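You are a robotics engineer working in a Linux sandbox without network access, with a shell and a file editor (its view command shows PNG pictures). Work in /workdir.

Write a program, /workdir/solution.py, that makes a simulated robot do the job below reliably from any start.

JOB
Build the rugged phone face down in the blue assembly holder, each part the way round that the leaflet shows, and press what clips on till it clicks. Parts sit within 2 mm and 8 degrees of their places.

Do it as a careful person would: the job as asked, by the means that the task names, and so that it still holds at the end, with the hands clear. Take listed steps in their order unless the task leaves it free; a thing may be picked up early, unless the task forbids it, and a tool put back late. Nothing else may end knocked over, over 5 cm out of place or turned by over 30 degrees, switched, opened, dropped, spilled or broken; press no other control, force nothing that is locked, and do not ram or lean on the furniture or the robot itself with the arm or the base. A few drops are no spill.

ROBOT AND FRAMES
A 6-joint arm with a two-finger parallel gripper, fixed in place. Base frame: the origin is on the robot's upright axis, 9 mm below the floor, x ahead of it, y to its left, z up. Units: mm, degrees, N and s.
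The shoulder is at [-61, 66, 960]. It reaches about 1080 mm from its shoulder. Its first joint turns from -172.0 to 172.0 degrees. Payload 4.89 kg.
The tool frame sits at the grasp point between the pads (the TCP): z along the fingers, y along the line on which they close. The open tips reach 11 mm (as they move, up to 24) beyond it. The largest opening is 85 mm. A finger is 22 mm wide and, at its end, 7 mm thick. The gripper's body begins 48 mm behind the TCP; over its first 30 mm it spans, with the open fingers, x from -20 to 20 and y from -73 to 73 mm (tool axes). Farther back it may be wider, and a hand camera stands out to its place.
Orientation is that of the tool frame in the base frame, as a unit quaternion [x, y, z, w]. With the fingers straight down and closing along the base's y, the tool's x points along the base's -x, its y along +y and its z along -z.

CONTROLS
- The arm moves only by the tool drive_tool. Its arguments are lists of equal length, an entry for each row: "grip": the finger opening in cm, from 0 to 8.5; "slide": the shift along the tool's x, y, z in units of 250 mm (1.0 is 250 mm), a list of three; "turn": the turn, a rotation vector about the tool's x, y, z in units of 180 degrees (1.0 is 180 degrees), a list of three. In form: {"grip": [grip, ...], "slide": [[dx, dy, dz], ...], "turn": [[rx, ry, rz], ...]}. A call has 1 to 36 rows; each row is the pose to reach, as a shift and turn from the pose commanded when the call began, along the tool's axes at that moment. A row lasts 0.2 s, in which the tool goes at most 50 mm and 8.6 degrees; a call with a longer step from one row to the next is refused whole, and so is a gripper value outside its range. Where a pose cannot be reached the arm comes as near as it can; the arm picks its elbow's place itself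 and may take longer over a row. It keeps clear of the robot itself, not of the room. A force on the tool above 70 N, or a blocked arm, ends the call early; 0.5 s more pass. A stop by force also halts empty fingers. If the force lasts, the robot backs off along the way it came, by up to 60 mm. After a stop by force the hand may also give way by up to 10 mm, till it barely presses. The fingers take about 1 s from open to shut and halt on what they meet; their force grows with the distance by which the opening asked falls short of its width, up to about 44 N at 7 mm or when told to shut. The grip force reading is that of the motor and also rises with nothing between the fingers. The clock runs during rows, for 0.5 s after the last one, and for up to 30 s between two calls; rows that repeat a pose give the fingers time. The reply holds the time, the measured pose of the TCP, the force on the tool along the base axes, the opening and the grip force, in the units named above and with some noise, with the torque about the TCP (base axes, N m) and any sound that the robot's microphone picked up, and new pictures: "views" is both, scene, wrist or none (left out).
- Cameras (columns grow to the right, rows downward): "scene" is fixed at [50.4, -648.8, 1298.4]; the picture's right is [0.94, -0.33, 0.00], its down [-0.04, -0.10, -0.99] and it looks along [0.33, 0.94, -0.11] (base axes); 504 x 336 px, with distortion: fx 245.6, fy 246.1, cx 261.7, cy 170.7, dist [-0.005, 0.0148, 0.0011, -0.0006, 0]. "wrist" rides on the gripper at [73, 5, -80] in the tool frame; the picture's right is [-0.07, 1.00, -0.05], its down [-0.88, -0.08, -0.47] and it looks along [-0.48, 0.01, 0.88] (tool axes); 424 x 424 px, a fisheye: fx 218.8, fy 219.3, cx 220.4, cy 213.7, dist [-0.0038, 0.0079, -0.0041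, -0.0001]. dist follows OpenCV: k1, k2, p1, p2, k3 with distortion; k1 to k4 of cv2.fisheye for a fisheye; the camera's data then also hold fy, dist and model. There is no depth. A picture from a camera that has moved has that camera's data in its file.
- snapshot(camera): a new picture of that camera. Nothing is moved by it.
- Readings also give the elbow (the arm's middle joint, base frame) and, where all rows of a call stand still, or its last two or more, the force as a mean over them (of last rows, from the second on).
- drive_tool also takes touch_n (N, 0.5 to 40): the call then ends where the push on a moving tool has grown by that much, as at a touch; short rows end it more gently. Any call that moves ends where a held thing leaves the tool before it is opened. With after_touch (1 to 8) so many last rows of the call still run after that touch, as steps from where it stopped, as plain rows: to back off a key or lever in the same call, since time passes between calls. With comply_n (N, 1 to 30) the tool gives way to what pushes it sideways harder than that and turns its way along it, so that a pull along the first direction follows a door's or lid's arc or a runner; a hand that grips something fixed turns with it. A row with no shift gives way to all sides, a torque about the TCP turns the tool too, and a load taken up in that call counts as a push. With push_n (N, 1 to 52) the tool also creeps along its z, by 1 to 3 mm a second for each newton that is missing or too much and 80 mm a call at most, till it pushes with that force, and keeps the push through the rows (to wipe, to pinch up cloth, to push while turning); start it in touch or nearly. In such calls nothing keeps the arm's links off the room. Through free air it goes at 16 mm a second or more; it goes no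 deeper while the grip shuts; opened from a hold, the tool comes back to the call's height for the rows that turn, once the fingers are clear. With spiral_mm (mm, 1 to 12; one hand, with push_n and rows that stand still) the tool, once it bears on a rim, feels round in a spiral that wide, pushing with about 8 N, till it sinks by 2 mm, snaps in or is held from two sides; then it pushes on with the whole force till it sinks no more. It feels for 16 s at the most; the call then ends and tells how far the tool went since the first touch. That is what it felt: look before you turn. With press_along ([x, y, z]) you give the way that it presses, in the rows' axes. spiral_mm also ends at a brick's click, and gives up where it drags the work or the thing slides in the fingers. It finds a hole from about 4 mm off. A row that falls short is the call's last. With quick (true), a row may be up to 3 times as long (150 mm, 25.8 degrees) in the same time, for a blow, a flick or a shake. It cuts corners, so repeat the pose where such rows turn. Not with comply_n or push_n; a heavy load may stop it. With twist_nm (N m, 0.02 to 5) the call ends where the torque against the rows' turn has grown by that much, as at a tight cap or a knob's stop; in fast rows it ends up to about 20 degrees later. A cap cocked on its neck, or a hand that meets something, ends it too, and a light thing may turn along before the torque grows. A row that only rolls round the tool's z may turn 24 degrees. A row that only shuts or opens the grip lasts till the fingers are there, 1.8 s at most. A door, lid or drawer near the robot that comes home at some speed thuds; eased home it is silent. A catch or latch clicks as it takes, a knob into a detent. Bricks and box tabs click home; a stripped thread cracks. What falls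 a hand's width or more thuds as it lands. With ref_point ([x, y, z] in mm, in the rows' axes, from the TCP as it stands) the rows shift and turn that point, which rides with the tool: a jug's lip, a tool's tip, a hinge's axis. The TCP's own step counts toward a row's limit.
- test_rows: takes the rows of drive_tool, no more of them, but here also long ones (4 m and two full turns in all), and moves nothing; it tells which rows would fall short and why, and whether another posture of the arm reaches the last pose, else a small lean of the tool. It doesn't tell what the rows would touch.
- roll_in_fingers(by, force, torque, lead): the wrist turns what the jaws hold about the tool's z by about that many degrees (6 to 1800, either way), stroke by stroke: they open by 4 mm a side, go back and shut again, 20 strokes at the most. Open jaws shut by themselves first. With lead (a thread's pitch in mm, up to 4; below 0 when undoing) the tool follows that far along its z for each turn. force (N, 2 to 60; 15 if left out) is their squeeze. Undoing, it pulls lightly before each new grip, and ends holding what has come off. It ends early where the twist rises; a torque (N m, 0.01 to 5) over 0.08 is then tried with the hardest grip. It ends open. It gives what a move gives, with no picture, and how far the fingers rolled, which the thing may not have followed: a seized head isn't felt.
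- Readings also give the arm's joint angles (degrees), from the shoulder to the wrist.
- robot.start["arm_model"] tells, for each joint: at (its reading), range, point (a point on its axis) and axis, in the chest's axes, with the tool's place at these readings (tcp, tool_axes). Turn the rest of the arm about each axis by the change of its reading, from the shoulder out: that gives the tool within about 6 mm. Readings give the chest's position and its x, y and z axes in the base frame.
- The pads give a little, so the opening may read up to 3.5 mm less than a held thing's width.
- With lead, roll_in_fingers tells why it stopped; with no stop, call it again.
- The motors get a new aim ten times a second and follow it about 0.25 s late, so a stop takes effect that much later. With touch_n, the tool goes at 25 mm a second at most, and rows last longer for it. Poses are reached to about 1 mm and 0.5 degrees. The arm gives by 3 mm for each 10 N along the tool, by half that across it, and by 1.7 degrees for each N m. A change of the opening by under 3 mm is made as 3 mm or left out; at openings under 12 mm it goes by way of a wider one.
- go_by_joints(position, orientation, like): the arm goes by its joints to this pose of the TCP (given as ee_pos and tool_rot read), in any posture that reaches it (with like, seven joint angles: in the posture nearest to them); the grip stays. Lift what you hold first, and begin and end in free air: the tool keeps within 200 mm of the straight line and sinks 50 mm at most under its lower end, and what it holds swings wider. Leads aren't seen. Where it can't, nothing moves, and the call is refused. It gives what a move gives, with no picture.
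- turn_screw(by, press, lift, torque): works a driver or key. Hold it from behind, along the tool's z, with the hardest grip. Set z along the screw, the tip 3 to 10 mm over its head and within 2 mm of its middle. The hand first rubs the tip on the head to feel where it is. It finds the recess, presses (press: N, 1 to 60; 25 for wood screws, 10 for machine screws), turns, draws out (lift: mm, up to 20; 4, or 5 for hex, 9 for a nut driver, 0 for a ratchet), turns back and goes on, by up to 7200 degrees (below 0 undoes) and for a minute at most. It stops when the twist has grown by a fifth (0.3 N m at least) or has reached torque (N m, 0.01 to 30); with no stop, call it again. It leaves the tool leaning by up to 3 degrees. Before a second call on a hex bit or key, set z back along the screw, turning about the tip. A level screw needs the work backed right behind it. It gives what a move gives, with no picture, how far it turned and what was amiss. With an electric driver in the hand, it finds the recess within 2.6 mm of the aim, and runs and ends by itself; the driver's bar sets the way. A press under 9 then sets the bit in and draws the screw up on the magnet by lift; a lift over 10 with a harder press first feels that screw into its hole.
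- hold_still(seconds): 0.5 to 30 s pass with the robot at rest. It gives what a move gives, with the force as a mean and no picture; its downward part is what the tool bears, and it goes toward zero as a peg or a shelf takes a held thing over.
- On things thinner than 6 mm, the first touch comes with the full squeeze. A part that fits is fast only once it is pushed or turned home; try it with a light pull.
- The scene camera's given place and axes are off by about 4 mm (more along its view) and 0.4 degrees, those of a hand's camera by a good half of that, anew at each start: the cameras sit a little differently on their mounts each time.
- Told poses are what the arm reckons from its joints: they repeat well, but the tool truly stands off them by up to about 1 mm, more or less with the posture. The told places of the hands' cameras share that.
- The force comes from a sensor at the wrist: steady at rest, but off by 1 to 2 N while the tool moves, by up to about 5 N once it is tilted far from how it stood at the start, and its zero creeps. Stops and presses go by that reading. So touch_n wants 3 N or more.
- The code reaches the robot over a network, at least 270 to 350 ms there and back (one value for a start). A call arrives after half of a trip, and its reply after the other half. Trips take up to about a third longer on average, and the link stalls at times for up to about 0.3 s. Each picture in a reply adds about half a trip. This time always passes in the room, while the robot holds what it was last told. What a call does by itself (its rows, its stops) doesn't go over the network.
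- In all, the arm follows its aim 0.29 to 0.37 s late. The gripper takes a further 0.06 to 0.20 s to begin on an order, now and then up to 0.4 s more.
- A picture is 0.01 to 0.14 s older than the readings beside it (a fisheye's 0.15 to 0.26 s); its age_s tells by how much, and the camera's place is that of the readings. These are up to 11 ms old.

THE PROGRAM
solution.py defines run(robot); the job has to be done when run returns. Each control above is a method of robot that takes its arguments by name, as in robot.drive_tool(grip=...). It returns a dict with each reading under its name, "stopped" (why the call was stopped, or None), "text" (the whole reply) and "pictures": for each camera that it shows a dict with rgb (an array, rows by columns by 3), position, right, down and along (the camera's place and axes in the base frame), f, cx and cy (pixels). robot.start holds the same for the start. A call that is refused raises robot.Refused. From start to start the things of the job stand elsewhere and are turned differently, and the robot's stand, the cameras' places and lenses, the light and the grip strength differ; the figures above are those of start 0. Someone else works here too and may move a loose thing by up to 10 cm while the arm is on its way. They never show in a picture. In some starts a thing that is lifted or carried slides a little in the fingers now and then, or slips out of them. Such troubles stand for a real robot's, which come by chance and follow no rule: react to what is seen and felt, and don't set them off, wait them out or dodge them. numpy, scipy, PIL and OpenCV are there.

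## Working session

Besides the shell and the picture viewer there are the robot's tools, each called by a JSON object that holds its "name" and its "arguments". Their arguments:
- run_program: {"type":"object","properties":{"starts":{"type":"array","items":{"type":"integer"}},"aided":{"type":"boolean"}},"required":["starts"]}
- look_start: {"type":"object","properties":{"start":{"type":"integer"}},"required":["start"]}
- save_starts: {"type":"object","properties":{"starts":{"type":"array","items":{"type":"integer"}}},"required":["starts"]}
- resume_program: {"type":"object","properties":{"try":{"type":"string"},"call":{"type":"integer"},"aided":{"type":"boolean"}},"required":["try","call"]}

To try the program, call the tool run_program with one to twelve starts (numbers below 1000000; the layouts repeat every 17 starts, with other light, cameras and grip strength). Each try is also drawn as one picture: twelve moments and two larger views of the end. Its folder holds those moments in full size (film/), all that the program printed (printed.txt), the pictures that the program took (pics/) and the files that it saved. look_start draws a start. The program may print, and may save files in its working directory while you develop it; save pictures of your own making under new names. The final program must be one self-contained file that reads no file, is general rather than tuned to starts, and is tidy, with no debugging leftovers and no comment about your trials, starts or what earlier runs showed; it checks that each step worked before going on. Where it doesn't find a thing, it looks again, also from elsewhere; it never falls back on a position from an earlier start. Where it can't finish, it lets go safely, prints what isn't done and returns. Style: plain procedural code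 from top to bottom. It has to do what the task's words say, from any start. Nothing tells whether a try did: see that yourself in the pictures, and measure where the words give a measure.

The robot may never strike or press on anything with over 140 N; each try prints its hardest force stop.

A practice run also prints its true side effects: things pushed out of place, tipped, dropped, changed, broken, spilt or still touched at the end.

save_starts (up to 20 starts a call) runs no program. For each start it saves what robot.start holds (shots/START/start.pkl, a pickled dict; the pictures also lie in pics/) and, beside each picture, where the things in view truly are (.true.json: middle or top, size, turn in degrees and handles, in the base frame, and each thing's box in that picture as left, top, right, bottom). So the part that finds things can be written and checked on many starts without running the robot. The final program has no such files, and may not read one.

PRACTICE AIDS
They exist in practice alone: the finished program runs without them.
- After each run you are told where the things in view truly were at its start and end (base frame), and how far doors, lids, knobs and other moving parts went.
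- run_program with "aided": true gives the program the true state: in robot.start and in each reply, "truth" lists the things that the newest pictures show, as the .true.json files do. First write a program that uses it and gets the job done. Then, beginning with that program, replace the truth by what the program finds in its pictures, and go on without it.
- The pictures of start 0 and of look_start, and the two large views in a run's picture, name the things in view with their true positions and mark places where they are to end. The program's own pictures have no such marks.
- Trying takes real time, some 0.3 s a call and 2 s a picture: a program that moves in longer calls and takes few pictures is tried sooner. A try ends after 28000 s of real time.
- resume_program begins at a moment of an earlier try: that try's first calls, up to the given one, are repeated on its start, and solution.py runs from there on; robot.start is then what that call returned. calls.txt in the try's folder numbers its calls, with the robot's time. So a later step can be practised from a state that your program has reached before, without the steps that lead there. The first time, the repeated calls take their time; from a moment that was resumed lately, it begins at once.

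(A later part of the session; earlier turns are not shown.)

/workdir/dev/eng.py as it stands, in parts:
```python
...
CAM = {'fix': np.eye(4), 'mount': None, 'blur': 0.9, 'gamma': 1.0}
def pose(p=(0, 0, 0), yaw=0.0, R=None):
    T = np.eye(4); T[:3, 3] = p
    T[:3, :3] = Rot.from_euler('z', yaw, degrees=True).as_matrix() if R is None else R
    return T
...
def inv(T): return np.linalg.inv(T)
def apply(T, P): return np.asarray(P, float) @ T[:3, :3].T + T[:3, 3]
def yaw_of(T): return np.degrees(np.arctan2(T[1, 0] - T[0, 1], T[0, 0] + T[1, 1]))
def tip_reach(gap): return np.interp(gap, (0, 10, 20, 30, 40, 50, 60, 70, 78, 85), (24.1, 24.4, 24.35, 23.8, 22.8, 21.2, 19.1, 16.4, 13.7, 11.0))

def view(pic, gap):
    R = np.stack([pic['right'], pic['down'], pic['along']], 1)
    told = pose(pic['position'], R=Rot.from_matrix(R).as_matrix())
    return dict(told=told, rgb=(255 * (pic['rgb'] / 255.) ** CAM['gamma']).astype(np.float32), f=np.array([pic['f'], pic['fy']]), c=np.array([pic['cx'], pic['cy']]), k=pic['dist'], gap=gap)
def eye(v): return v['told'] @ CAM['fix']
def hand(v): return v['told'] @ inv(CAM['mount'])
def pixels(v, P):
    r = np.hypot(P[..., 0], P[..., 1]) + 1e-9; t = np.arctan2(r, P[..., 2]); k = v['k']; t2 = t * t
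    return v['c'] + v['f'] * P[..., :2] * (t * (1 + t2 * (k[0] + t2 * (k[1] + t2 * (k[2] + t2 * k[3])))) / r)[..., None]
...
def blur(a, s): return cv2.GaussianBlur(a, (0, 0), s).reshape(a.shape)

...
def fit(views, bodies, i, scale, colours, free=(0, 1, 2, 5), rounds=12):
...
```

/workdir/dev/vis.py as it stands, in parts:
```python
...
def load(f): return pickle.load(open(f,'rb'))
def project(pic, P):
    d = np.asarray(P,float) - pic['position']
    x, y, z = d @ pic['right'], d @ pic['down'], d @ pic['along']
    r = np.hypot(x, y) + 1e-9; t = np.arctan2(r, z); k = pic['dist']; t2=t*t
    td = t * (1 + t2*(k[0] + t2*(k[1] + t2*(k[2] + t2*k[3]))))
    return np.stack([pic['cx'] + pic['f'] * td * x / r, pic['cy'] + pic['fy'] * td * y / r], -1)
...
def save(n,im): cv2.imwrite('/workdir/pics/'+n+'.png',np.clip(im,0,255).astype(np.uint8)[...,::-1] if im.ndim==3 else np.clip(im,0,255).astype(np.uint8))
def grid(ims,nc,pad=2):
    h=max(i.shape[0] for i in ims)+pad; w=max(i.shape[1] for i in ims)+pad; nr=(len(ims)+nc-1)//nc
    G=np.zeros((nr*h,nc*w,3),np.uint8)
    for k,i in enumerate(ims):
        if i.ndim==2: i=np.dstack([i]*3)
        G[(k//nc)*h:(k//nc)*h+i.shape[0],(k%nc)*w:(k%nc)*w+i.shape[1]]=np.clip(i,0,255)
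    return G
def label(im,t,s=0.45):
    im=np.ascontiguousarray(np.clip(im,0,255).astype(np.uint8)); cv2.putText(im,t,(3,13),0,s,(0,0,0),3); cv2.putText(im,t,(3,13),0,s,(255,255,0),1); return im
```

```bash
cd /workdir/dev
cat > models.py <<'EOF'
COLOURS = dict(back=(120, 122, 125), black=(35, 35, 37), dark=(62, 63, 66), grey=(110, 110, 112),
               steel=(175, 175, 178), white=(215, 213, 208), amber=(205, 135, 25), orange=(205, 80, 30),
               gold=(190, 155, 80), teal=(25, 80, 85), green=(40, 105, 50), yellow=(210, 175, 35),
               copper=(195, 105, 50), red=(170, 40, 42), blue=(35, 70, 150), beige=(170, 158, 125),
               plate=(35, 75, 135), label=(130, 150, 180))
BOTH = (-1, 1)
BAYS = ((-16, 56, 9.7, 9.7, .3), (0, 56, 15.7, 8.7, .3), (16, 56, 10.7, 10.7, 9), (0, 31.5, 50.7, 34.8, .3),
        (0, -14, 46.7, 52.9, .3), (-11.5, -51, 24.7, 16.8, .3), (13.5, -51, 20.7, 16.8, .3))
SOCKETS = ((-16, 8, 13.5, 13.5), (0, 8, 10.5, 10.5), (16, 3, 14.5, 22.5), (-15.5, -9, 14.4, 11.5), (0, -12, 12.4, 6.4))
SHAPES = dict(
    holder=[('plate', 0, 0, 107.4, 170.9, 6.4, -10, 0)]
    + [(c, 45.1 * i, 77.2 * j, d, d, 9, 0, 0) for c, d in (('steel', 7.2), ('grey', 3.1)) for i in BOTH for j in BOTH]
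    + [('white', 33.4 * i, 42 * j, 7.6, 15.6, 1, 0, 6.3) for i in BOTH for j in BOTH]
    + [('white', 0, 70.3 * j, 23.7, 7.6, 1, 0, 6.3) for j in BOTH] + [('label', -46.1, 0, 5.4, 41, 0, 0, 0)],
    screen=[('black', 0, 0, 57.8, 132, 7.3, 0, 4), ('steel', 0, 0, 51.1, 120.1, 3, 4, 4),
            ('amber', 0, -21, 11.6, 45.4, 1.5, 4, 4), ('amber', 0, -44, 33.6, 21.5, 1.5, 4, 4),
            ('dark', 0, -46, 15.7, 5.6, 0, 4, 4)],
    frame=[('steel', 0, 0, 57.8, 132, 7.3, 0, 5)] + [('dark', *bay, 5, 3.2) for bay in BAYS],
    shell=[('orange', 0, 0, 57.8, 132, 7.3, 0, 9.8)]
    + [('black', 20 * i, 56 * j, 9.75, 9.75, 9, 9.8, 7.6) for i in BOTH for j in BOTH]
    + [('black', -7, 39.5, 36.7, 19.75, 2.8, 9.8, 7.6), ('grey', -16, 39.5, 10.5, 10.5, 9, 7.5, 7.5),
       ('grey', 0, 39.5, 7.9, 7.9, 9, 7.5, 7.5)]
    + [('dark', 0, 14.1 - 7.03 * i, 39.9, 2.4, 9, 9.8, 9.8) for i in range(9)],
    logic=[('teal', 0, 0, 50, 34, 1, 0, 1.8)] + [('gold', x, y, w + 1.8, h + 1.8, .5, 1.8, 3) for x, y, w, h in SOCKETS]
    + [('dark', *socket, .2, 3, 1.6) for socket in SOCKETS],
    battery=[('black', 0, 0, 45.8, 51.9, 1, 0, 6), ('yellow', 0, 21.5, 44.7, 7.9, .3, 6, 6),
             ('grey', 0, 10.3, 26.8, 4.3, 0, 6, 6)],
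    link=[('black', 1.55, 33.1, 11.8, 5.5, .3, 0, 5.2), ('white', -2.8, -33.7, 8.7, 4.5, .3, 2, 5.2),
          ('amber', -.55, -25.3, 8.1, 12.2, 0, 4.4, 5.2, .35), ('amber', 1.55, 5.9, 8.1, 50.3, 0, 4.4, 5.2)],
    ringer=[('black', 0, 0, 19.9, 15.9, 1.5, 0, 6.2), ('steel', 0, 0, 17, 13, 1, 6.2, 6.2)]
    + [('dark', 2.2 * i, 0, 1, 10.4, .4, 6.2, 6.2) for i in range(-3, 4)],
    port=[('green', 0, 0, 24, 16, 1, 0, 3), ('gold', 7, 4, 9.1, 5.2, .3, 3, 3.8), ('white', -3, -4.4, 7.9, 6.5, .5, 3, 5.8)],
    shield=[('copper', 0, 0, 13.9, 21.9, .6, 0, 5.2)]
    + [('dark', 3.5 * i, 7 * j, 1.2, 1.2, 9, 5.2, 5.2) for i in BOTH for j in BOTH],
    guard=[('dark', 0, 0, 35.9, 18.9, 2.9, 0, 4.3)]
    + [(c, 8 * i, 0, d, d, 9, z, 5.2) for c, d, z in (('white', 12.9, 4.3), ('black', 10.1, 5.2)) for i in BOTH],
    ear=[('black', 0, 0, 14.9, 7.9, 1.4, 0, 5.4), ('gold', 0, 0, 12.2, 5.4, 1.6, 5.4, 5.4)],
    selfie=[('red', 0, 0, 9, 9, 1, 0, 5), ('white', 0, 0, 8.2, 8.2, 9, 5, 6.2), ('black', 0, 0, 6.1, 6.1, 9, 6.2, 6.2)],
    wide=[('blue', 0, 0, 10, 10, 1, 0, 5), ('steel', 0, 0, 9.1, 9.1, 9, 5, 6.3), ('black', 0, 0, 6.8, 6.8, 9, 6.3, 6.3)],
    large=[('beige', 0, 0, 13, 13, 1, 0, 5), ('white', 0, 0, 11.8, 11.8, 9, 5, 6.3), ('black', 0, 0, 8.9, 8.9, 9, 6.3, 6.3)],
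    reader=[('white', 0, 0, 13.8, 10.8, .5, 0, 5.2)]
    + [('gold', 3.4 * i, 2.1 * j, 2.4, 3.2, .2, 5.2, 5.2) for i in (-1, 0, 1) for j in BOTH],
    bumper=[('black', 0, 0, 9, 9, 9, 0, 5.6)],
    motor=[('steel', 0, 0, 9.9, 9.9, 9, 0, 5.4), ('yellow', 0, 0, 6.6, 6.6, 9, 5.4, 5.4)])
EOF
cat > arm.py <<'EOF'
DOWN = np.diag([-1.0, 1.0, -1.0])
ARM = {}

def note(reply):
    ARM['reply'] = reply; ARM['gap'] = reply['finger_gap']
    ARM['at'] = pose(reply['ee_pos'], R=Rot.from_quat(reply['tool_rot']).as_matrix())
    ARM['force'] = np.array(reply.get('mean force') or reply['wrist_force'])
    return reply

def begin(robot):
    ARM['robot'] = robot; note(robot.start); ARM['aim'] = ARM['at'].copy(); ARM['grip'] = min(85.0, ARM['gap'])
    ARM['axis'] = np.add(robot.start['chest position'], (60, 0, 0))
    CAM['mounts'] = []

def posture(T):
    w = T[:3, 3] - 242 * T[:3, 2] - ARM['axis']
    a = np.arctan2(w[1], w[0]) - np.arcsin(min(1, 134 / np.hypot(w[0], w[1])))
    n = np.array([-np.sin(a), np.cos(a), 0]); b = np.cross(T[:3, 2], n); b /= np.linalg.norm(b)
    return np.linalg.norm(w - 134 * n - 100 * b), np.degrees(np.arctan2(T[:3, 1] @ b, T[:3, 1] @ n))

def reachable(T, stretch=806):
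    d, j6 = posture(T)
    return d < stretch and abs(j6) < 171

def upright(p, yaw): return pose(p, yaw) @ pose(R=DOWN)
def shifted(T, d): return pose(d) @ T

def line(A, B, step):
    turn = Rot.from_matrix(A[:3, :3].T @ B[:3, :3]); q = turn.as_quat()
    roll = (2 * np.arctan2(q[2], q[3]) + np.pi) % (2 * np.pi) - np.pi
    lean = (turn * Rot.from_rotvec([0, 0, -roll])).as_rotvec()
    need = np.radians(posture(B)[1] - posture(A)[1]); roll += 2 * np.pi * np.round((need - roll) / (2 * np.pi))
    d = B[:3, 3] - A[:3, 3]
    n = int(np.ceil(max(np.linalg.norm(d) / step, np.degrees(np.hypot(roll, np.linalg.norm(lean))) / 8.2, 0.5)))
    return [pose(A[:3, 3] + f * d, R=A[:3, :3] @ (Rot.from_rotvec(f * lean) * Rot.from_rotvec([0, 0, f * roll])).as_matrix()) for f in np.arange(1, n + 1) / n]

def drive(rows, grip=None, **options):
    if grip is not None: ARM['grip'] = float(np.clip(grip, 0, 85))
    for k in range(0, len(rows), 36):
        part = rows[k:k + 36]; A = ARM['aim']; steps = [inv(A) @ T for T in part]
        reply = note(ARM['robot'].drive_tool(grip=[ARM['grip'] / 10] * len(part), slide=[(D[:3, 3] / 250).tolist() for D in steps],
                     turn=[(Rot.from_matrix(D[:3, :3]).as_rotvec() / np.pi).tolist() for D in steps], **options))
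        ARM['aim'] = part[-1]
        if reply['stopped'] or 'push_n' in options:
            way = part[-1][:3, 3] - A[:3, 3] if 'touch_n' in options else A[:3, 2]; way = way / np.linalg.norm(way)
            ARM['aim'] = shifted(part[-1], way * (way @ (ARM['at'] - part[-1])[:3, 3]))
            if np.linalg.norm((ARM['aim'] - ARM['at'])[:3, 3]) > 1.5: ARM['aim'] = ARM['at'].copy()
            if reply['stopped']: break
    return reply

def go(*places, grip=None, step=45, rest=0, **options):
    rows = []; A = ARM['aim']
    for B in places: rows += line(A, B, step); A = B
    reply = drive(rows + [A] * rest, grip, **options)
    return reply

def look():
    pic = ARM['robot'].snapshot(camera='wrist')['pictures']['wrist']
    v = view(pic, ARM['gap'])
    if len(CAM['mounts']) < 12:
        CAM['mounts'].append(inv(ARM['at']) @ v['told']); m = np.array(CAM['mounts'])
        CAM['mount'] = pose(m[:, :3, 3].mean(0), R=Rot.from_matrix(m[:, :3, :3]).mean().as_matrix())
    return v
EOF
cat > hook.py <<'EOF'
import pickle as _pk, sys as _sys, time as _time
np.set_printoptions(precision=2, suppress=True, linewidth=200)
NAMES = dict(screen='touch screen module',frame='metal mid frame',shell='orange back shell',logic='logic board',battery='rugged phone battery',link='orange link strip',ringer='ringer speaker',port='green port board',shield='copper shield can',guard='black lens guard',ear='ear speaker',selfie='red selfie camera',wide='blue wide camera',large='large camera',reader='white card reader',bumper='black rubber bumper',motor='coin motor')
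DBG = dict(calls=0, truth={}, log=open('log.txt', 'w'), t0=_time.time())
class Spy:
    def __init__(s, r): s.r = r; s.start = r.start; s.Refused = r.Refused
    def __getattr__(s, n):
        def f(**kw):
            r = getattr(s.r, n)(**kw); DBG['calls'] += 1
            for t in r.get('truth') or []: DBG['truth'][t['name'] + (str(t['centre']) if 'bumper' in t['name'] else '')] = t
            fr = _sys._getframe(1); st = []
            while fr and fr.f_code.co_name not in ('run', '<module>'): st.append(fr.f_code.co_name); fr = fr.f_back
            st = '/'.join([x for x in st[::-1] if x not in ('drive', 'go', 'look')])
            if n == 'snapshot':
                _pk.dump(dict(r['pictures'][kw['camera']], truth=r.get('truth'), gap=ARM['gap'], at=ARM['at'], CAM=CAM, W=globals().get('JOB'), where=st), open('p%04d.pkl' % DBG['calls'], 'wb'))
                print(DBG['calls'], st, 'PIC', file=DBG['log'], flush=True)
            elif 'ee_pos' in r:
                extra = [l for l in r['text'].split('\n') if l.split(':')[0] not in ('time_s','ee_pos','tool_rot','wrist_force','mean force','moment','finger_gap','grasp_force','joint angles','elbow','chest position','chest axes') and not l.startswith('joints allow')]
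                extra = ' | '.join(extra).replace("the force on the tool changed by as much as was asked; the commanded pose now lies on the row's line, as far along as the tool got", 'TOUCH')
                print(DBG['calls'], st, r['time_s'], {k: v for k, v in kw.items() if k not in ('grip', 'slide', 'turn')} or '', r['ee_pos'], 'F', r.get('mean force') or r['wrist_force'], 'M', r['moment'], 'gap %.1f' % (10 * kw.get('grip', [0])[-1]), r['finger_gap'], r['grasp_force'], extra, file=DBG['log'], flush=True)
            return r
        return f
def brief(T): return '%s %s' % (T[:3, 3], Rot.from_matrix(T[:3, :3]).as_rotvec(degrees=True))
def log(*a): print('#', *a, file=DBG['log'], flush=True)
EOF
cat > exp1.py <<'EOF'
JOB = {}
# name: parent, x, y, z, closing axis yaw (tool yaw in the part), width, offset, tip height over the part's foot, symmetry
PLAN = dict(screen=('holder', 0, 0, 0, 90, 58, (0, 0), 0.8, 1), frame=('holder', 0, 0, 4, 90, 58, (0, 0), 1.0, 1),
  ear=('frame', 0, 56, 3.2, 0, 8, (0, 0), 2.4, 2), selfie=('frame', -16, 56, 3.2, 0, 9, (-3.5, 0), 2.4, 4), motor=('frame', 16, 56, 3.2, 0, 10, (3.5, 0), 2.4, 12),
  port=('frame', -11.5, -51, 3.2, 0, 16, (0, 0), 1.3, 1), ringer=('frame', 13.5, -51, 3.2, 0, 16, (1, 0), 2.6, 2),
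  logic=('frame', 0, 31.5, 3.2, 90, 50, (0, 0), 0.4, 1),
  wide=('logic', 0, 8, 1.6, 0, 10, (0, 0), 2.4, 4), large=('logic', -16, 8, 1.6, 0, 13, (-2, 0), 2.4, 4),
  reader=('logic', -15.5, -9, 1.6, 90, 14, (0, -2), 2.4, 2), shield=('logic', 16, 3, 1.6, 0, 22, (2, 0), 2.4, 2),
  battery=('frame', 0, -14, 3.2, 90, 46, (0, 0), 2.6, 1), link=('frame', -1.55, -13.6, 4.8, 90, 8.1, (1.55, 0), 3.5, 1),
  shell=('frame', 0, 0, 4, 90, 58, (0, 0), 3, 1), guard=('shell', -7, 39.5, 7.6, 0, 19, (0, 0), 2.4, 2), bumper=('shell', 20, -56, 7.6, 90, 9, (0, 0), 2.6, 12))
def truth(n):
    t = [t for k, t in DBG['truth'].items() if k.startswith(NAMES[n])][0]
    return pose((*t['centre'][:2], t['foot_top_z'][0]), t['yaw'])
def refine(vs, bodies, i, free, blurs=(2, 0)):
    bodies = list(bodies)
    for b in blurs:
        CAM['blur'] = np.hypot(b, .7)
        T, s, qs = fit([dict(v, rgb=blur(v['rgb'], b)) for v in vs] if b else vs, bodies, i, JOB['s'], COLOURS, free)
        JOB['s'] = s; bodies[i] = (bodies[i][0], T)
    return T, np.array([q['score'] for q in qs])
def setup():
    Rb = Rot.from_euler('y', 10, degrees=True).as_matrix() @ DOWN
    for y in (150, 560, 330):
        go(pose((620, y, 960), R=Rb), rest=1); v = look()
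    z = truth('frame')[2, 3] - 2.7
    X, Y = np.meshgrid(np.arange(400, 900, 2.), np.arange(30, 630, 2.)); uv = pixels(v, apply(inv(eye(v)), np.dstack([X, Y, X * 0 + z]))).astype(np.float32)
    im = cv2.remap(v['rgb'], uv[..., 0], uv[..., 1], 1)
    (u, w), wh, a = cv2.minAreaRect(max(cv2.findContours((im[..., 2] > 1.5 * im[..., 0] + 5).astype(np.uint8), 0, 1)[0], key=cv2.contourArea))
    H = pose((400 + 2 * u, 30 + 2 * w, z), (a + 45) % 90 - 135); JOB['s'] = DBG['truth']['metal mid frame']['size'][1] / 132
    vs = []
    for yaw, tx, ty, off in ((0,0,0,(10,0,55)), (0,0,0,(80,35,55)), (0,0,0,(80,-35,55)), (90,0,0,(70,0,55)), (90,0,0,(10,0,55)), (0,0,25,(40,0,60)), (-90,0,0,(70,0,55)), (-90,0,0,(10,0,55)), (0,25,0,(70,-20,65)), (0,-25,0,(70,20,65))):
        go(H @ pose(yaw=yaw + 90) @ pose(off, R=Rot.from_euler('xy', (tx, ty), degrees=True).as_matrix() @ DOWN), rest=1); vs.append(look())
    H, sc = refine(vs, [(SHAPES['holder'], H)], 0, (0, 1, 2, 5, 6, 7, 8, 9, 10, 11, 12), (4, 2, 0))
    log('holder', brief(H), JOB['s'], brief(CAM['fix']), sc)
    JOB['built'] = {'holder': H}
    JOB['dz'] = probe(H, 0, 0, 0); log('dz', JOB['dz'])
    for y in (130, 210): go(upright((H[0, 3] + 50, H[1, 3] - 380 + y, 830), 0)); look()
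    go(upright((H[0, 3] - 30, H[1, 3] - 250, 800), 0)); look()
def probe(T, x, y, z, yaw=90):
    s = JOB['s']; G = T @ upright((x * s, y * s, z * s + tip_reach(0)), yaw)
    go(shifted(G, (0, 0, 15)), shifted(G, (0, 0, 4)), grip=0, rest=4); go(shifted(G, (0, 0, -6)), step=1, touch_n=3)
    h = ARM['at'][2, 3] - tip_reach(0) - T[2, 3]; go(shifted(G, (0, 0, 15)))
    return h
def settle(T, tol=.25, n=4):
    for _ in range(n):
        e = T[:3, 3] - ARM['at'][:3, 3]
        if abs(e).max() < tol: break
        go(shifted(ARM['aim'], e))
def seat(n):
    parent, x, y, z = PLAN[n][:4]
    return JOB['built'][parent] @ pose(np.array([x, y, z]) * JOB['s'])
def scene(): return [(SHAPES[n], T) for n, T in JOB['built'].items()]
def stereo(G, grip):
    vs = []
    for d in ((-65, 0, -14), (0, 0, -14)):
        go(shifted(G @ pose(d), (0, 0, 15)), G @ pose(d), grip=grip, rest=2); vs.append(look())
    return vs
def do(n, P=None):
    s = JOB['s']; parent, x, y, z, yaw, width, off, tip, sym = PLAN[n]; width *= s
    G = upright((off[0], off[1], tip * s + tip_reach(width) + JOB['dz']), yaw)
    P = truth(n) if P is None else P
    opts = [(P @ pose(yaw=360 * k / sym), G @ pose(yaw=f)) for k in range(sym) for f in (0, 180)]
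    P, G = min(opts, key=lambda o: abs(posture(o[0] @ o[1])[1]) ** 2 + abs(posture(seat(n) @ o[1])[1]) ** 2)
    go(shifted(P @ G, (0, 0, 35)))
    vs = stereo(P @ G, min(85, width + 25))
    P, sc = refine(vs, [(SHAPES[n], P)], 0, (0, 1, 2, 5) if sym < 5 else (0, 1, 2)); log(n, 'found', brief(P), sc)
    for q in PROBES.get(n, []): log('probe', n, q, (probe(P, *q) - JOB['dz']) / s)
    go(shifted(P @ G, (0, 0, 12)), grip=width + 7, rest=3); go(P @ G, step=5, rest=1); settle(P @ G, .3, 2)
    go(grip=width - 8, rest=3); held = inv(ARM['at']) @ P
    go(shifted(ARM['aim'], (0, 0, 25)), step=8, rest=1); v = look()
    U, sc = refine([v], [(SHAPES[n], hand(v) @ held)], 0, (0, 1, 5) if sym < 5 else (0, 1), (1.2, 0)); log('held', brief(inv(hand(v) @ held) @ U), sc); held = inv(hand(v)) @ U
    T = seat(n) @ inv(held); go(shifted(ARM['aim'], (0, 0, 15)), shifted(T, (0, 0, 30)), shifted(T, (0, 0, 8.5)), rest=2); v = look()
    B = scene() + [(SHAPES[n], hand(v) @ held)]
    U, sc = refine([v], B, len(B) - 1, (0, 1, 5) if sym < 5 else (0, 1), (1.2, 0)); log('held', brief(inv(hand(v) @ held) @ U), sc); held = inv(hand(v)) @ U; B[-1] = (SHAPES[n], U)
    Q, sc = refine([v], B, list(JOB['built']).index(parent), (0, 1, 5), (0,)); log('parent', brief(inv(JOB['built'][parent]) @ Q), sc)
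    S = Q @ inv(JOB['built'][parent]) @ seat(n)
    R = pose(yaw=yaw_of(S) - yaw_of(U)) @ pose(R=ARM['aim'][:3, :3]); T = pose(S[:3, 3] - apply(pose(yaw=yaw_of(S) - yaw_of(U)), (U - hand(v))[:3, 3]), R=R[:3, :3])
    up = {'screen': 7.5, 'shell': 6}.get(n, 3.5)
    go(shifted(T, (0, 0, up)), step=3); settle(shifted(T, (0, 0, up)))
    def rel(t): log(t, brief(inv(S) @ ARM['at'] @ held))
    rel('hover'); go(shifted(ARM['aim'], (0, 0, -up - 5)), step=.7, touch_n=3); rel('touch')
    go(rest=8, push_n=4); rel('push4')
    go(rest=8, push_n=10, spiral_mm=1.5); rel('spiral')
    go(rest=8, push_n=1.5); rel('push1')
    go(grip=width + 5, rest=3); go(shifted(ARM['aim'], (0, 0, 15)), step=5); ARM['aim'] = ARM['at'].copy()
    def check(t):
        vs = stereo(S @ G, min(85, width + 25)); B = scene() + [(SHAPES[n], S)]
        U, sc = refine(vs, B, len(B) - 1, (0, 1, 2, 5) if sym < 5 else (0, 1, 2)); log(t, brief(inv(S) @ U), sc)
        B[-1] = (SHAPES[n], U); V, sc = refine(vs, B, len(B) - 1, range(5), (0,)); log(t + '6', brief(inv(S) @ V), sc, [list(t.values())[1:6] for k, t in DBG['truth'].items() if k == NAMES[n]])
        return U
    U = check('placed')
    top = max(l[7] for l in SHAPES[n]) * s
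    for px, py in PRESS.get(n, [(0, 0)]):
        K = U @ pose((px * s, py * s, top + tip_reach(0) + JOB['dz']), R=G[:3, :3])
        go(shifted(K, (0, 0, 10)), grip=0, rest=5); go(shifted(K, (0, 0, -5)), step=1.5, touch_n=3); log('top', ARM['at'][2, 3] - K[2, 3])
        for f in (10, 25, 48): go(rest=10, push_n=f); log('top', f, ARM['at'][:3, 3] - K[:3, 3])
        go(shifted(K, (0, 0, 30)), step=5); ARM['aim'] = ARM['at'].copy()
    JOB['built'][n] = check('pressed')
    _pk.dump((JOB, CAM, {k: ARM[k] for k in ('aim', 'grip')}, DBG['calls'], DBG['truth']), open('state_%s.pk' % n, 'wb')); log('STATE', n, DBG['calls'], _time.time() - DBG['t0'])
PROBES = dict(screen=[(0, 20, 4)], frame=[(0, 13, 5), (0, 31, 3), (0, -14, 3)], logic=[(0, 0, 3)], battery=[(0, 0, 6)])
PRESS = dict(link=[(1.5, 24), (-2.8, -33)])
def run(robot):
    begin(Spy(robot)); setup()
    for n in ('screen', 'frame', 'ear', 'selfie', 'motor', 'port', 'ringer', 'logic'): do(n)
EOF
cat > mk.sh <<'EOF'
#!/bin/bash
cd /workdir/dev; cat "$@" > ../solution.py; mkdir -p /tmp/chk; cd /tmp/chk; python3 -c "import runpy; runpy.run_path('/workdir/solution.py')" && echo built
EOF
chmod +x mk.sh; ./mk.sh eng.py models.py arm.py hook.py exp1.py
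```

```text
built
```

{"name": "run_program", "arguments": {"starts": [14], "aided": true}}

```text
start 14: the program crashed; ended at 444 s after 215 calls; force stops 0; side effects: none; picture: runs/009_start14/film.png
truly, at the start (base frame, mm): touch screen module middle [524.0, 653.0, 755.0], turned -90.0 degrees; logic board middle [652.0, 656.0, 755.0], turned -87.0 degrees; ringer speaker middle [590.0, 103.0, 757.0], turned 93.0 degrees; green port board middle [541.0, 239.0, 757.0], turned 64.0 degrees; rugged phone battery middle [651.0, 573.0, 756.0], turned -90.0 degrees; metal mid frame middle [524.0, 572.0, 756.0], turned -90.0 degrees; large camera middle [637.0, 99.0, 757.0], turned 67.0 degrees; copper shield can middle [640.0, 147.0, 757.0], turned -91.0 degrees; white card reader middle [587.0, 196.0, 757.0], turned -114.0 degrees; orange link strip middle [652.0, 494.0, 756.0], turned -90.0 degrees; orange back shell middle [525.0, 492.0, 758.0], turned -90.0 degrees; black lens guard middle [535.0, 172.0, 757.0], turned -91.0 degrees; module board middle [562.0, 172.0, 748.0], turned -91.0 degrees; square microscope column middle [570.0, -43.0, 766.0], turned -85.0 degrees; stand parts board middle [628.0, -111.0, 748.0], turned -85.0 degrees; leaflet middle [870.0, 482.0, 876.0], turned -82.0 degrees
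truly, at the end (base frame, mm): touch screen module middle [524.0, 656.0, 755.0], turned -89.0 degrees; logic board middle [652.0, 656.0, 755.0], turned -87.0 degrees; coin motor middle [511.0, 298.0, 744.0], turned 98.0 degrees; ringer speaker middle [590.0, 103.0, 757.0], turned 93.0 degrees; green port board middle [541.0, 239.0, 757.0], turned 64.0 degrees; rugged phone battery middle [651.0, 573.0, 756.0], turned -90.0 degrees; metal mid frame middle [602.0, 381.0, 753.0], turned -85.0 degrees; large camera middle [637.0, 99.0, 757.0], turned 67.0 degrees; blue wide camera middle [641.0, 193.0, 757.0], turned -91.0 degrees; copper shield can middle [640.0, 147.0, 757.0], turned -91.0 degrees; white card reader middle [587.0, 196.0, 757.0], turned -114.0 degrees; orange link strip middle [652.0, 494.0, 756.0], turned -90.0 degrees; orange back shell middle [525.0, 492.0, 758.0], turned -90.0 degrees; black lens guard middle [535.0, 172.0, 757.0], turned -91.0 degrees; black rubber bumper middle [483.0, 197.0, 757.0], turned -91.0 degrees; black rubber bumper middle [482.0, 150.0, 757.0], turned -91.0 degrees
Traceback (most recent call last):
  File "solution.py", line 388, in run
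    for n in ('screen', 'frame', 'ear', 'selfie', 'motor', 'port', 'ringer', 'logic'): do(n)
                                                                                       ~~^^^
  File "solution.py", line 358, in do
    U, sc = refine([v], B, len(B) - 1, (0, 1, 5) if sym < 5 else (0, 1), (1.2, 0)); log('held', brief(inv(hand(v) @ held) @ U), sc); held = inv(hand(v)) @ U; B[-1] = (SHAPES[n], U)
            ~~~~~~^^^^^^^^^^^^^^^^^^^^^^^^^^^^^^^^^^^^^^^^^^^^^^^^^^^^^^^^^^^^^^^^
  File "solution.py", line 302, in refine
    T, s, qs = fit([dict(v, rgb=blur(v['rgb'], b)) for v in vs] if b else vs, bodies, i, JOB['s'], COLOURS, free)
               ~~~^^^^^^^^^^^^^^^^^^^^^^^^^^^^^^^^^^^^^^^^^^^^^^^^^^^^^^^^^^^^^^^^^^^^^^^^^^^^^^^^^^^^^^^^^^^^^^^
  File "solution.py", line 149, in fit
    d[free] = np.linalg.solve(H[np.ix_(free, free)] + 1e-3 * np.eye(len(free)), g[free])
                              ~^^^^^^^^^^^^^^^^^^^^
TypeError: 'int' object is not subscriptable
```

```bash
cd /workdir; grep -v PIC runs/009_start14/log.txt | sed -n '14,95p' | sed 's/ M \[[^]]*\]//' | tr -s ' ' | cut -c1-300
```

```text
# holder [601.06 380.93 749.64] [ 0. 0. -84.63] 0.9273515649904588 [-1.88 1.53 -3.35] [-0.02 0.24 -0.24] [0.88 0.85 0.88 0.9 0.92 0.91 0.89 0.88 0.89 0.86]
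27 setup/probe 51.0 [601.1, 381.0, 778.3] F [-0.06, 0.59, 0.74] gap 0.0 0.0 34.1 
28 setup/probe 53.4 {'touch_n': 3} [601.1, 380.9, 774.0] F [-0.3, 0.8, 0.6] gap 0.0 0.0 34.1 stopped in row 8: TOUCH
29 setup/probe 54.6 [600.9, 381.0, 788.5] F [-0.2, 0.6, -0.6] gap 0.0 0.0 34.4 
# dz 0.25866316321889826
30 setup 56.9 [651.0, 130.7, 830.1] F [-0.3, 1.1, -0.1] gap 0.0 0.0 33.6 
32 setup 59.6 [651.2, 210.4, 830.4] F [-0.5, 0.4, 0.0] gap 0.0 0.0 34.1 
34 setup 62.5 [571.3, 131.4, 800.0] F [-0.2, 0.9, 0.0] gap 0.0 0.0 33.9 
36 do 67.2 [525.3, 652.5, 809.5] F [-0.4, 0.6, 0.2] gap 0.0 0.0 33.5 
37 do/stereo 70.0 [589.3, 653.4, 788.3] F [-0.01, 1.13, -0.13] gap 78.8 79.2 0.1 
39 do/stereo 72.4 [524.1, 653.1, 788.4] F [0.08, 1.04, 0.28] gap 78.8 79.2 0.1 
# screen found [523.61 651.94 752.7 ] [ 0. 0. -89.56] [0.93 0.91]
41 do/probe 75.5 [542.7, 652.4, 784.3] F [-0.02, 0.77, 0.52] gap 0.0 0.0 34.5 
42 do/probe 77.9 {'touch_n': 3} [542.7, 652.2, 780.4] F [0.4, 0.9, 0.8] gap 0.0 0.0 36.7 stopped in row 8: TOUCH
43 do/probe 79.0 [542.4, 652.2, 795.6] F [-0.2, 0.9, 0.6] gap 0.0 0.0 34.8 
# probe screen (0, 20, 4) 3.6069780587259546
44 do 80.8 [523.9, 651.9, 785.9] F [0.03, 0.41, 0.46] gap 60.8 60.7 0.1 
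45 do 82.5 [524.0, 652.0, 774.4] F [0.1, 0.3, 0.4] gap 60.8 60.7 0.0 
46 do/settle 83.6 [523.9, 651.8, 773.5] F [-0.5, 0.2, 0.6] gap 60.8 60.7 0.0 
47 do/settle 84.8 [523.9, 651.8, 774.5] F [0.0, 0.9, 0.4] gap 60.8 60.7 0.1 
48 do 86.7 [523.9, 651.8, 774.6] F [0.23, 0.73, 1.09] gap 45.8 46.0 0.5 
49 do 88.8 [523.8, 651.9, 799.6] F [-0.1, 0.9, -0.4] gap 45.8 46.0 0.0 
# held [0.32 0.36 0. ] [-0. 0. 0.44] [0.13]
51 do 93.0 [601.2, 380.7, 779.9] F [0.22, 0.79, 0.32] gap 45.8 46.0 0.1 
# held [1.6 1.7 0. ] [-0. -0. -0.82] [0.54]
# parent [0. 0.01 0. ] [ 0. 0. -0.02] [0.76]
53 do 95.5 [599.5, 382.3, 778.9] F [-0.5, 0.6, 0.8] gap 45.8 46.0 0.0 
54 do/settle 96.6 [599.4, 383.1, 778.9] F [-0.8, 0.6, 0.7] gap 45.8 46.0 0.0 
55 do/settle 97.8 [598.4, 382.2, 778.8] F [-0.2, 0.8, 0.2] gap 45.8 46.0 0.1 
56 do/settle 99.0 [599.3, 382.2, 778.7] F [-0.2, 0.4, 0.0] gap 45.8 46.0 0.1 
57 do/settle 100.1 [599.5, 383.0, 779.0] F [0.2, 0.9, 0.1] gap 45.8 46.0 0.1 
# hover [-0.36 0.41 7.46] [-0.01 -0.22 -0.36]
58 do 103.7 {'touch_n': 3} [599.4, 383.3, 771.9] F [-0.3, 0.4, 0.4] gap 45.8 46.0 0.0 stopped in row 14: TOUCH
# touch [-0.67 0.34 0.36] [-0.01 -0.22 -0.36]
59 do 106.2 {'push_n': 4} [599.6, 383.4, 771.7] F [-1.17, 0.02, 4.0] gap 45.8 46.0 0.0 
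# push4 [-0.85 0.61 0.16] [0.11 0.01 0.21]
60 do 123.4 {'push_n': 10, 'spiral_mm': 1.5} [599.0, 382.5, 771.5] F [-0.23, 0.46, 8.24] gap 45.8 46.0 0.5 the tool went since the first touch: [-0.7, -1.0, -0.1]
# spiral [-0.09 -0.07 -0.05] [ 0.12 0.23 -0.02]
61 do 126.0 {'push_n': 1.5} [598.5, 382.0, 771.8] F [0.4, 1.01, 2.4] gap 45.8 46.0 0.0 
# push1 [ 0.35 -0.75 0.24] [-0.22 0.25 -0.02]
62 do 127.9 [598.6, 382.1, 771.7] F [-0.03, 0.67, 0.64] gap 58.8 58.7 0.1 
63 do 129.5 [598.4, 381.9, 786.1] F [0.4, 0.9, 0.3] gap 58.8 58.7 0.0 
64 do/check/stereo 131.4 [665.5, 387.4, 785.6] F [0.07, 0.58, 0.45] gap 78.8 78.8 0.0 
66 do/check/stereo 133.8 [600.4, 381.0, 785.5] F [-0.18, 0.83, 0.62] gap 78.8 78.8 0.1 
# placed [-0.49 1.21 1.11] [ 0. 0. -0.1] [0.86 0.9 ]
# placed6 [-0.46 2.28 0.45] [-2.18 2.16 -0.1 ] [0.86 0.9 ] [[[524.0, 656.0, 755.0], [54.0, 122.0, 4.0], -89.0, 0, [753.0, 757.0]]]
68 do 138.8 [601.4, 381.9, 789.4] F [-0.58, 0.94, 0.67] gap 0.0 0.0 36.6 
69 do 141.8 {'touch_n': 3} [601.8, 381.8, 774.1] F [-0.5, 0.6, 0.8] gap 0.0 0.0 36.3 
# top -4.71454299589675
70 do 144.8 {'push_n': 10} [602.0, 381.8, 773.8] F [-2.46, -0.55, 9.76] gap 0.0 0.0 36.3 
# top 10 [-0.23 0.27 -5.01]
71 do 147.7 {'push_n': 25} [602.0, 381.8, 773.8] F [-5.8, -2.38, 23.73] gap 0.0 0.0 36.4 
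# top 25 [-0.23 0.27 -5.01]
72 do 150.6 {'push_n': 48} [602.0, 381.8, 773.7] F [-11.1, -5.04, 45.36] gap 0.0 0.0 36.5 
# top 48 [-0.23 0.27 -5.11]
73 do 153.2 [601.7, 381.7, 787.0] F [-0.6, 0.2, -0.1] gap 0.0 0.0 36.4 
74 do/check/stereo 155.1 [666.3, 387.3, 785.1] F [0.09, 0.54, 0.44] gap 78.8 79.6 0.0 
76 do/check/stereo 157.6 [601.2, 381.3, 785.5] F [0.25, 0.72, 0.28] gap 78.8 79.6 0.0 
# pressed [-0.21 -0.16 2.63] [ 0. 0. -0.1] [0.87 0.86]
# pressed6 [-0.06 0.53 1.84] [-2.97 0.94 -0.09] [0.89 0.87] [[[524.0, 656.0, 755.0], [54.0, 122.0, 4.0], -89.0, 0, [753.0, 757.0]]]
# STATE screen 77 99.55127835273743
78 do 162.6 [523.3, 571.6, 810.7] F [-0.2, 0.4, 0.6] gap 78.8 79.6 0.0 
79 do/stereo 164.6 [589.0, 572.3, 789.0] F [0.32, 1.13, 0.38] gap 78.8 79.6 0.1 
81 do/stereo 167.0 [523.7, 572.0, 789.8] F [0.02, 0.39, 0.43] gap 78.8 79.6 0.1 
# frame found [523.98 571.38 752.05] [ 0. 0. -89.55] [0.92 0.84]
83 do/probe 170.5 [535.6, 571.7, 785.8] F [-0.32, 0.73, 0.65] gap 0.0 0.0 37.9 
84 do/probe 172.8 {'touch_n': 3} [535.8, 571.8, 781.3] F [0.0, 0.7, 1.5] gap 0.0 0.0 37.4 stopped in row 7: TOUCH
85 do/probe 174.0 [535.7, 571.9, 795.9] F [-0.1, 0.5, 0.0] gap 0.0 0.0 38.0 
# probe frame (0, 13, 5) 5.277223321353991
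86 do/probe 176.2 [552.3, 571.3, 782.7] F [0.17, 0.66, 1.17] gap 0.0 0.0 37.9 
87 do/probe 178.4 {'touch_n': 3} [552.3, 571.2, 779.3] F [0.0, 0.7, 1.4] gap 0.0 0.0 36.7 stopped in row 7: TOUCH
88 do/probe 179.6 [552.8, 571.1, 794.1] F [-0.5, 0.8, 0.5] gap 0.0 0.0 38.0 
# probe frame (0, 31, 3) 3.120543939440641
89 do/probe 181.7 [510.8, 571.3, 782.6] F [-0.38, 0.34, 0.71] gap 0.0 0.0 37.6 
90 do/probe 184.0 {'touch_n': 3} [510.7, 571.2, 779.5] F [0.1, 0.9, 1.0] gap 0.0 0.0 36.7 stopped in row 7: TOUCH
91 do/probe 185.2 [510.6, 571.1, 794.0] F [-0.2, 0.1, 0.0] gap 0.0 0.0 37.6 
# probe frame (0, -14, 3) 3.336211877632025
92 do 186.9 [524.1, 571.3, 785.2] F [-0.1, 0.72, 0.44] gap 60.8 61.2 0.0 
93 do 188.7 [524.1, 571.2, 773.4] F [-0.6, 0.8, 0.7] gap 60.8 61.2 0.1 
94 do 190.7 [524.1, 571.1, 773.6] F [-0.81, 0.56, 0.8] gap 45.8 53.7 36.0 
95 do 192.6 [524.0, 571.1, 798.3] F [0.4, 0.8, -0.1] gap 45.8 53.7 35.9 
# held [0.15 0.59 0. ] [-0. 0. 0.09] [0.89]
```

```bash
cd /workdir; cat > dev/lg.sh <<'EOF'
#!/bin/bash
# lg.sh run from to [exclude-regex]
awk -v a=$2 -v b=$3 '{ if ($1 ~ /^[0-9]+$/) n=$1; if (n>=a && n<=b) print }' /workdir/runs/$1*/log.txt | grep -v PIC | grep -Ev "${4:-XXXX}" | sed 's/ M \[[^]]*\]//; s/stopped in row//' | tr -s ' ' | tr -d "',{}" | cut -c1-260
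EOF
chmod +x dev/lg.sh; dev/lg.sh 009 96 215 'stereo|settle'; cat > dev/sp.py <<'EOF'
import vis, sys, glob, cv2, numpy as np
# sp.py run size crop n1 n2 ... : crops about the fingertips
d=glob.glob('/workdir/runs/'+sys.argv[1]+'*')[0]; size=int(sys.argv[2]); c=int(sys.argv[3]); ims=[]
for n in sys.argv[4:]:
    p=vis.load(d+'/p%04d.pkl'%int(n)); uv=vis.project(p,p['at'][:3,3]+p['at'][:3,2]*24)
    if c>=424: uv=(212,212)
    im=cv2.getRectSubPix(p['rgb'],(c,c),tuple(float(round(u))+.5 for u in uv))[::-1,::-1]
    ims.append(vis.label(255*(cv2.resize(im,(size,size),interpolation=cv2.INTER_CUBIC)/255.)**.75,n))
vis.save('a',vis.grid(ims,max(1,min(len(ims),1600//size))))
EOF
cd dev; python3 sp.py 009 380 200 40 50 96 98
```

```text
# held [0.15 0.59 0. ] [-0. 0. 0.09] [0.89]
97 do 196.1 [600.5 380.6 783.0] F [0.1 0.6 -0.07] gap 45.8 53.7 36.1 
# held [ 0.03 -0.03 -0. ] [-0. 0. -0.08] [0.91]
# parent [-0.01 -0.01 0. ] [0. 0. 0.] [0.86]
99 do 198.2 [600.6 380.5 778.0] F [-0.2 0.6 0.3] gap 45.8 53.7 36.1 
# hover [ 0.14 -0.08 3.5 ] [-0.1 0.13 0.24]
104 do 205.7 touch_n: 3 [601.0 380.7 774.9] F [1.2 1.0 1.0] gap 45.8 53.7 36.3 10: TOUCH
# touch [ 0.04 0.33 -0. ] [-0.1 0.24 0.12]
105 do 208.2 push_n: 4 [601.0 380.6 774.7] F [2.79 0.75 3.32] gap 45.8 53.7 36.3 
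# push4 [ 0.13 0.23 -0.2 ] [-0.33 0.25 0.12]
106 do 220.6 push_n: 10 spiral_mm: 1.5 [600.4 380.9 771.1] F [-0.11 -0.12 8.1] gap 45.8 53.7 36.3 the tool went since the first touch: [-0.5 -0.1 -3.7] | 8: it sank and bears again or is held from two sides; the commanded pose is now the measured one
# spiral [-0.32 0.23 -3.79] [ 1.18 0.53 -0.56]
107 do 223.1 push_n: 1.5 [600.6 380.9 771.1] F [0.04 0.21 1.54] gap 45.8 53.7 36.1 
# push1 [-0.3 0.43 -3.79] [ 1.18 0.53 -0.56]
108 do 224.9 [600.6 380.7 770.1] F [-0.08 0.53 0.77] gap 58.8 58.7 0.0 
109 do 226.4 [600.6 380.8 785.5] F [-0.5 0.6 0.0] gap 58.8 58.7 0.1 
# placed [-0.05 0.3 -3.47] [ 0. 0. -0.37] [0.93 0.91]
# placed6 [-0.06 0.34 -3.77] [-0.59 0.24 -0.37] [0.93 0.92] [[[602.0 382.0 753.0] [54.0 122.0 5.0] -85.0 0 [750.0 755.0]]]
114 do 235.2 [600.7 381.0 789.0] F [-0.29 0.44 0.57] gap 0.0 0.0 33.9 
115 do 238.2 touch_n: 3 [601.0 380.8 776.7] F [-0.7 0.6 0.6] gap 0.0 0.0 36.6 10: TOUCH
# top -2.1764985490017352
116 do 241.1 push_n: 10 [601.0 380.9 776.4] F [-3.09 -0.55 9.85] gap 0.0 0.0 37.1 
# top 10 [-0.35 -0.12 -2.48]
117 do 244.1 push_n: 25 [600.9 380.9 776.2] F [-6.63 -2.23 23.53] gap 0.0 0.0 37.4 
# top 25 [-0.45 -0.12 -2.68]
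118 do 247.0 push_n: 48 [600.8 381.1 776.0] F [-12.11 -4.91 45.44] gap 0.0 0.0 36.9 
# top 48 [-0.55 0.08 -2.88]
119 do 249.3 [601.6 380.8 787.4] F [-0.7 0.3 0.4] gap 0.0 0.0 33.2 
# pressed [-0.16 0.53 -3.58] [ 0. 0. -0.23] [0.93 0.93]
# pressed6 [-0.17 0.55 -3.78] [-0.28 0.31 -0.23] [0.93 0.93] [[[602.0 382.0 753.0] [54.0 122.0 5.0] -85.0 0 [750.0 755.0]]]
# STATE frame 123 173.75824880599976
124 do 257.8 [643.5 242.6 816.0] F [-0.5 1.0 0.4] gap 78.8 79.6 0.2 
# ear found [643.59 242.71 753.39] [ 0. 0. 157.27] [0.87 0.85]
129 do 264.4 [643.6 242.6 792.4] F [-0.64 0.4 0.42] gap 14.4 14.7 0.0 
130 do 266.2 [642.9 242.7 780.6] F [-0.4 0.9 0.5] gap 14.4 14.7 0.1 
133 do 270.8 [644.0 242.7 779.5] F [-0.34 0.9 1.19] gap 0.0 7.3 46.5 
134 do 272.8 [643.6 242.8 804.6] F [0.3 1.0 0.1] gap 0.0 7.3 47.1 
# held [-0.71 -0.01 0. ] [-0. 0. -1.98] [0.93]
136 do 278.1 [652.7 385.9 788.2] F [-0.19 0.54 -0.16] gap 0.0 7.3 46.7 
# held [0.72 0.04 0. ] [-0. 0. -2.37] [0.41]
# parent [-0.15 -0.32 0. ] [ 0. 0. -0.06] [0.87]
138 do 280.1 [652.7 386.8 782.8] F [0.6 0.4 0.5] gap 0.0 7.3 47.2 
# hover [-0.41 0.76 3.16] [-0.08 0.02 -0.08]
143 do 286.9 touch_n: 3 [653.5 386.4 780.0] F [-0.5 0.4 0.3] gap 0.0 7.3 46.8 7: TOUCH
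# touch [-0.11 0.73 1.16] [-0.08 0.02 -0.08]
144 do 289.4 push_n: 4 [653.5 386.4 780.0] F [-1.38 0.13 4.05] gap 0.0 7.3 46.5 
# push4 [-0.08 0.77 1.16] [ 0. -0.06 -0.08]
145 do 306.6 push_n: 10 spiral_mm: 1.5 [651.8 387.2 778.7] F [1.62 -0.14 8.26] gap 0.0 7.3 47.0 the tool went since the first touch: [-1.6 0.4 -1.3]
# spiral [-0.9 -0.47 -0.14] [ 0.89 -0.31 -2.51]
146 do 309.2 push_n: 1.5 [651.8 387.2 778.8] F [6.47 0.35 2.25] gap 0.0 7.3 46.9 
# push1 [-1.01 -0.43 -0.04] [ 0.97 -0.07 -1.78]
147 do 311.4 [651.6 387.2 779.2] F [-1.59 0.57 1.48] gap 12.4 12.1 0.1 
148 do 312.9 [648.9 387.6 792.7] F [-0.4 0.6 -0.3] gap 12.4 12.1 0.0 
# placed [-0.49 -0.55 1.62] [0. 0. 1.79] [0.87 0.74]
# placed6 [-0.47 0.35 1.5 ] [24.79 -7.33 2.94] [0.68 0.67] [[[653.0 387.0 756.0] [14.0 7.0 5.0] 98.0 0 [753.0 758.0]]]
153 do 320.2 [652.8 386.8 793.5] F [-0.07 0.57 0.36] gap 0.0 0.0 35.0 
154 do 323.1 touch_n: 3 [652.9 386.6 781.6] F [-0.4 0.7 1.1] gap 0.0 0.0 36.7 10: TOUCH
# top -2.1247211739730574
155 do 326.1 push_n: 10 [652.9 386.7 781.4] F [-2.78 -0.48 9.16] gap 0.0 0.0 36.5 
# top 10 [ 0.54 0.39 -2.32]
156 do 329.0 push_n: 25 [653.0 386.7 781.2] F [-6.73 -2.27 23.4] gap 0.0 0.0 36.9 
# top 25 [ 0.64 0.39 -2.52]
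157 do 331.9 push_n: 48 [652.8 386.8 781.0] F [-12.7 -4.86 45.02] gap 0.0 0.0 37.1 
# top 48 [ 0.44 0.49 -2.72]
158 do 334.3 [652.9 386.7 791.7] F [0.0 0.2 0.2] gap 0.0 0.0 35.6 
# pressed [-0.53 -0.33 1.67] [0. 0. 0.71] [0.87 0.65]
# pressed6 [ 0.22 -0.38 1.26] [ 1.09 -16.06 1.02] [0.82 0.67] [[[653.0 387.0 756.0] [14.0 7.0 5.0] 98.0 0 [753.0 758.0]]]
# STATE ear 162 238.5684998035431
163 do 342.6 [593.4 239.5 815.4] F [-0.4 1.0 1.0] gap 32.4 32.8 0.0 
# selfie found [589.3 238.35 753.87] [ -0. -0. -174.56] [0.9 0.84]
168 do 349.3 [592.1 237.9 792.7] F [-0.19 0.64 0.6] gap 15.3 14.7 0.0 
169 do 351.0 [591.9 238.0 780.0] F [-1.2 0.7 0.8] gap 15.3 14.7 0.0 
172 do 355.4 [593.0 239.1 780.2] F [-0.33 0.37 0.35] gap 0.3 8.4 46.7 
173 do 357.4 [593.1 238.9 805.1] F [0.2 0.3 0.6] gap 0.3 8.4 47.1 
# held [ 0.07 -0.37 0. ] [-0. -0. -2.75] [0.83]
175 do 362.1 [650.8 403.9 786.9] F [-0.41 0.41 0.61] gap 0.3 8.4 47.3 
# held [-0.29 0.02 0. ] [-0. 0. -3.48] [0.81]
# parent [ 0.18 -0.56 0. ] [0. 0. 0.57] [0.91]
177 do 364.2 [650.0 404.5 782.1] F [0.0 0.9 0.9] gap 0.3 8.4 46.7 
# hover [0.04 0.39 4.15] [ 0.22 -0.23 0.17]
182 do 370.7 touch_n: 3 [650.6 404.7 781.5] F [-0.3 0.4 1.0] gap 0.3 8.4 47.0 5: TOUCH
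# touch [-0.27 0.32 2.45] [ 0.22 -0.23 0.17]
183 do 373.3 push_n: 4 [650.6 404.6 780.3] F [-1.22 0.47 3.11] gap 0.3 8.4 46.8 
# push4 [-0.25 0.31 1.24] [ 0.22 -0.07 0.17]
184 do 390.4 push_n: 10 spiral_mm: 1.5 [650.9 403.9 780.1] F [-0.97 -0.01 8.29] gap 0.3 8.4 47.1 the tool went since the first touch: [0.2 -0.6 -0.1]
# spiral [0.33 0.51 1.02] [ 0.22 0.25 -0.31]
185 do 393.0 push_n: 1.5 [650.1 403.3 780.3] F [0.63 1.73 2.18] gap 0.3 8.4 46.7 
# push1 [ 1. -0.39 1.23] [ 0.06 -0.07 0.17]
186 do 394.8 [650.0 403.4 780.2] F [-0.58 1.0 0.94] gap 13.3 13.2 0.1 
187 do 396.4 [649.6 403.4 795.3] F [-0.1 0.5 -0.3] gap 13.3 13.2 0.1 
# placed [ 0.76 -0.04 -0.07] [ 0. 0. -2.87] [0.74 0.71]
# placed6 [ 1.3 -0.8 -0.24] [-7.43 -6.68 -2.7 ] [0.76 0.67] [[[652.0 401.0 756.0] [8.0 8.0 6.0] 8.0 0 [753.0 759.0]]]
192 do 403.7 [651.5 399.9 791.8] F [-0.16 0.46 0.76] gap 0.0 0.0 36.0 
193 do 406.6 touch_n: 3 [651.5 399.8 782.0] F [-0.2 1.1 0.2] gap 0.0 0.0 37.2 10: TOUCH
# top -0.777529635269957
194 do 409.6 push_n: 10 [651.5 399.9 781.7] F [-3.19 -0.25 9.71] gap 0.0 0.0 36.5 
# top 10 [ 0.25 -0.19 -1.08]
195 do 412.7 push_n: 25 [651.6 399.9 781.5] F [-7.0 -2.08 23.39] gap 0.0 0.0 36.7 
# top 25 [ 0.35 -0.19 -1.28]
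196 do 415.6 push_n: 48 [651.6 400.0 781.6] F [-13.09 -4.8 45.38] gap 0.0 0.0 37.4 
# top 48 [ 0.35 -0.09 -1.18]
197 do 417.9 [651.6 400.0 789.4] F [-0.2 0.6 0.3] gap 0.0 0.0 36.4 
# pressed [ 0.79 -0.06 0.21] [ 0. 0. -4.2] [0.72 0.7 ]
# pressed6 [ 1.14 -0.92 0.13] [-8.65 -3.9 -4.19] [0.77 0.67] [[[652.0 401.0 756.0] [8.0 8.0 6.0] 8.0 0 [753.0 759.0]]]
# STATE selfie 201 306.228093624115
202 do 426.0 [482.0 240.6 816.0] F [-0.2 0.7 0.6] gap 33.3 32.8 0.0 
# motor found [485.88 241.42 754.61] [ -0. -0. -153.] [0.94 0.6 ]
207 do 432.7 [482.1 240.5 793.3] F [0.01 0.77 0.86] gap 16.3 16.1 0.1 
208 do 434.5 [482.5 240.5 782.0] F [0.0 0.9 0.9] gap 16.3 16.1 0.0 
211 do 438.8 [483.1 239.3 781.2] F [-0.25 0.64 0.45] gap 1.3 9.2 47.0 
212 do 440.8 [483.3 239.4 806.1] F [0.0 0.7 -0.3] gap 1.3 9.2 46.8 
# held [-0.11 0.95 -0. ] [ 0. -0. -0.] [0.86]
214 do 443.2 [560.3 297.0 816.2] F [-0.4 0.7 0.9] gap 1.3 0.0 38.1 6: the held thing left the tool; the commanded pose is now the measured one
```

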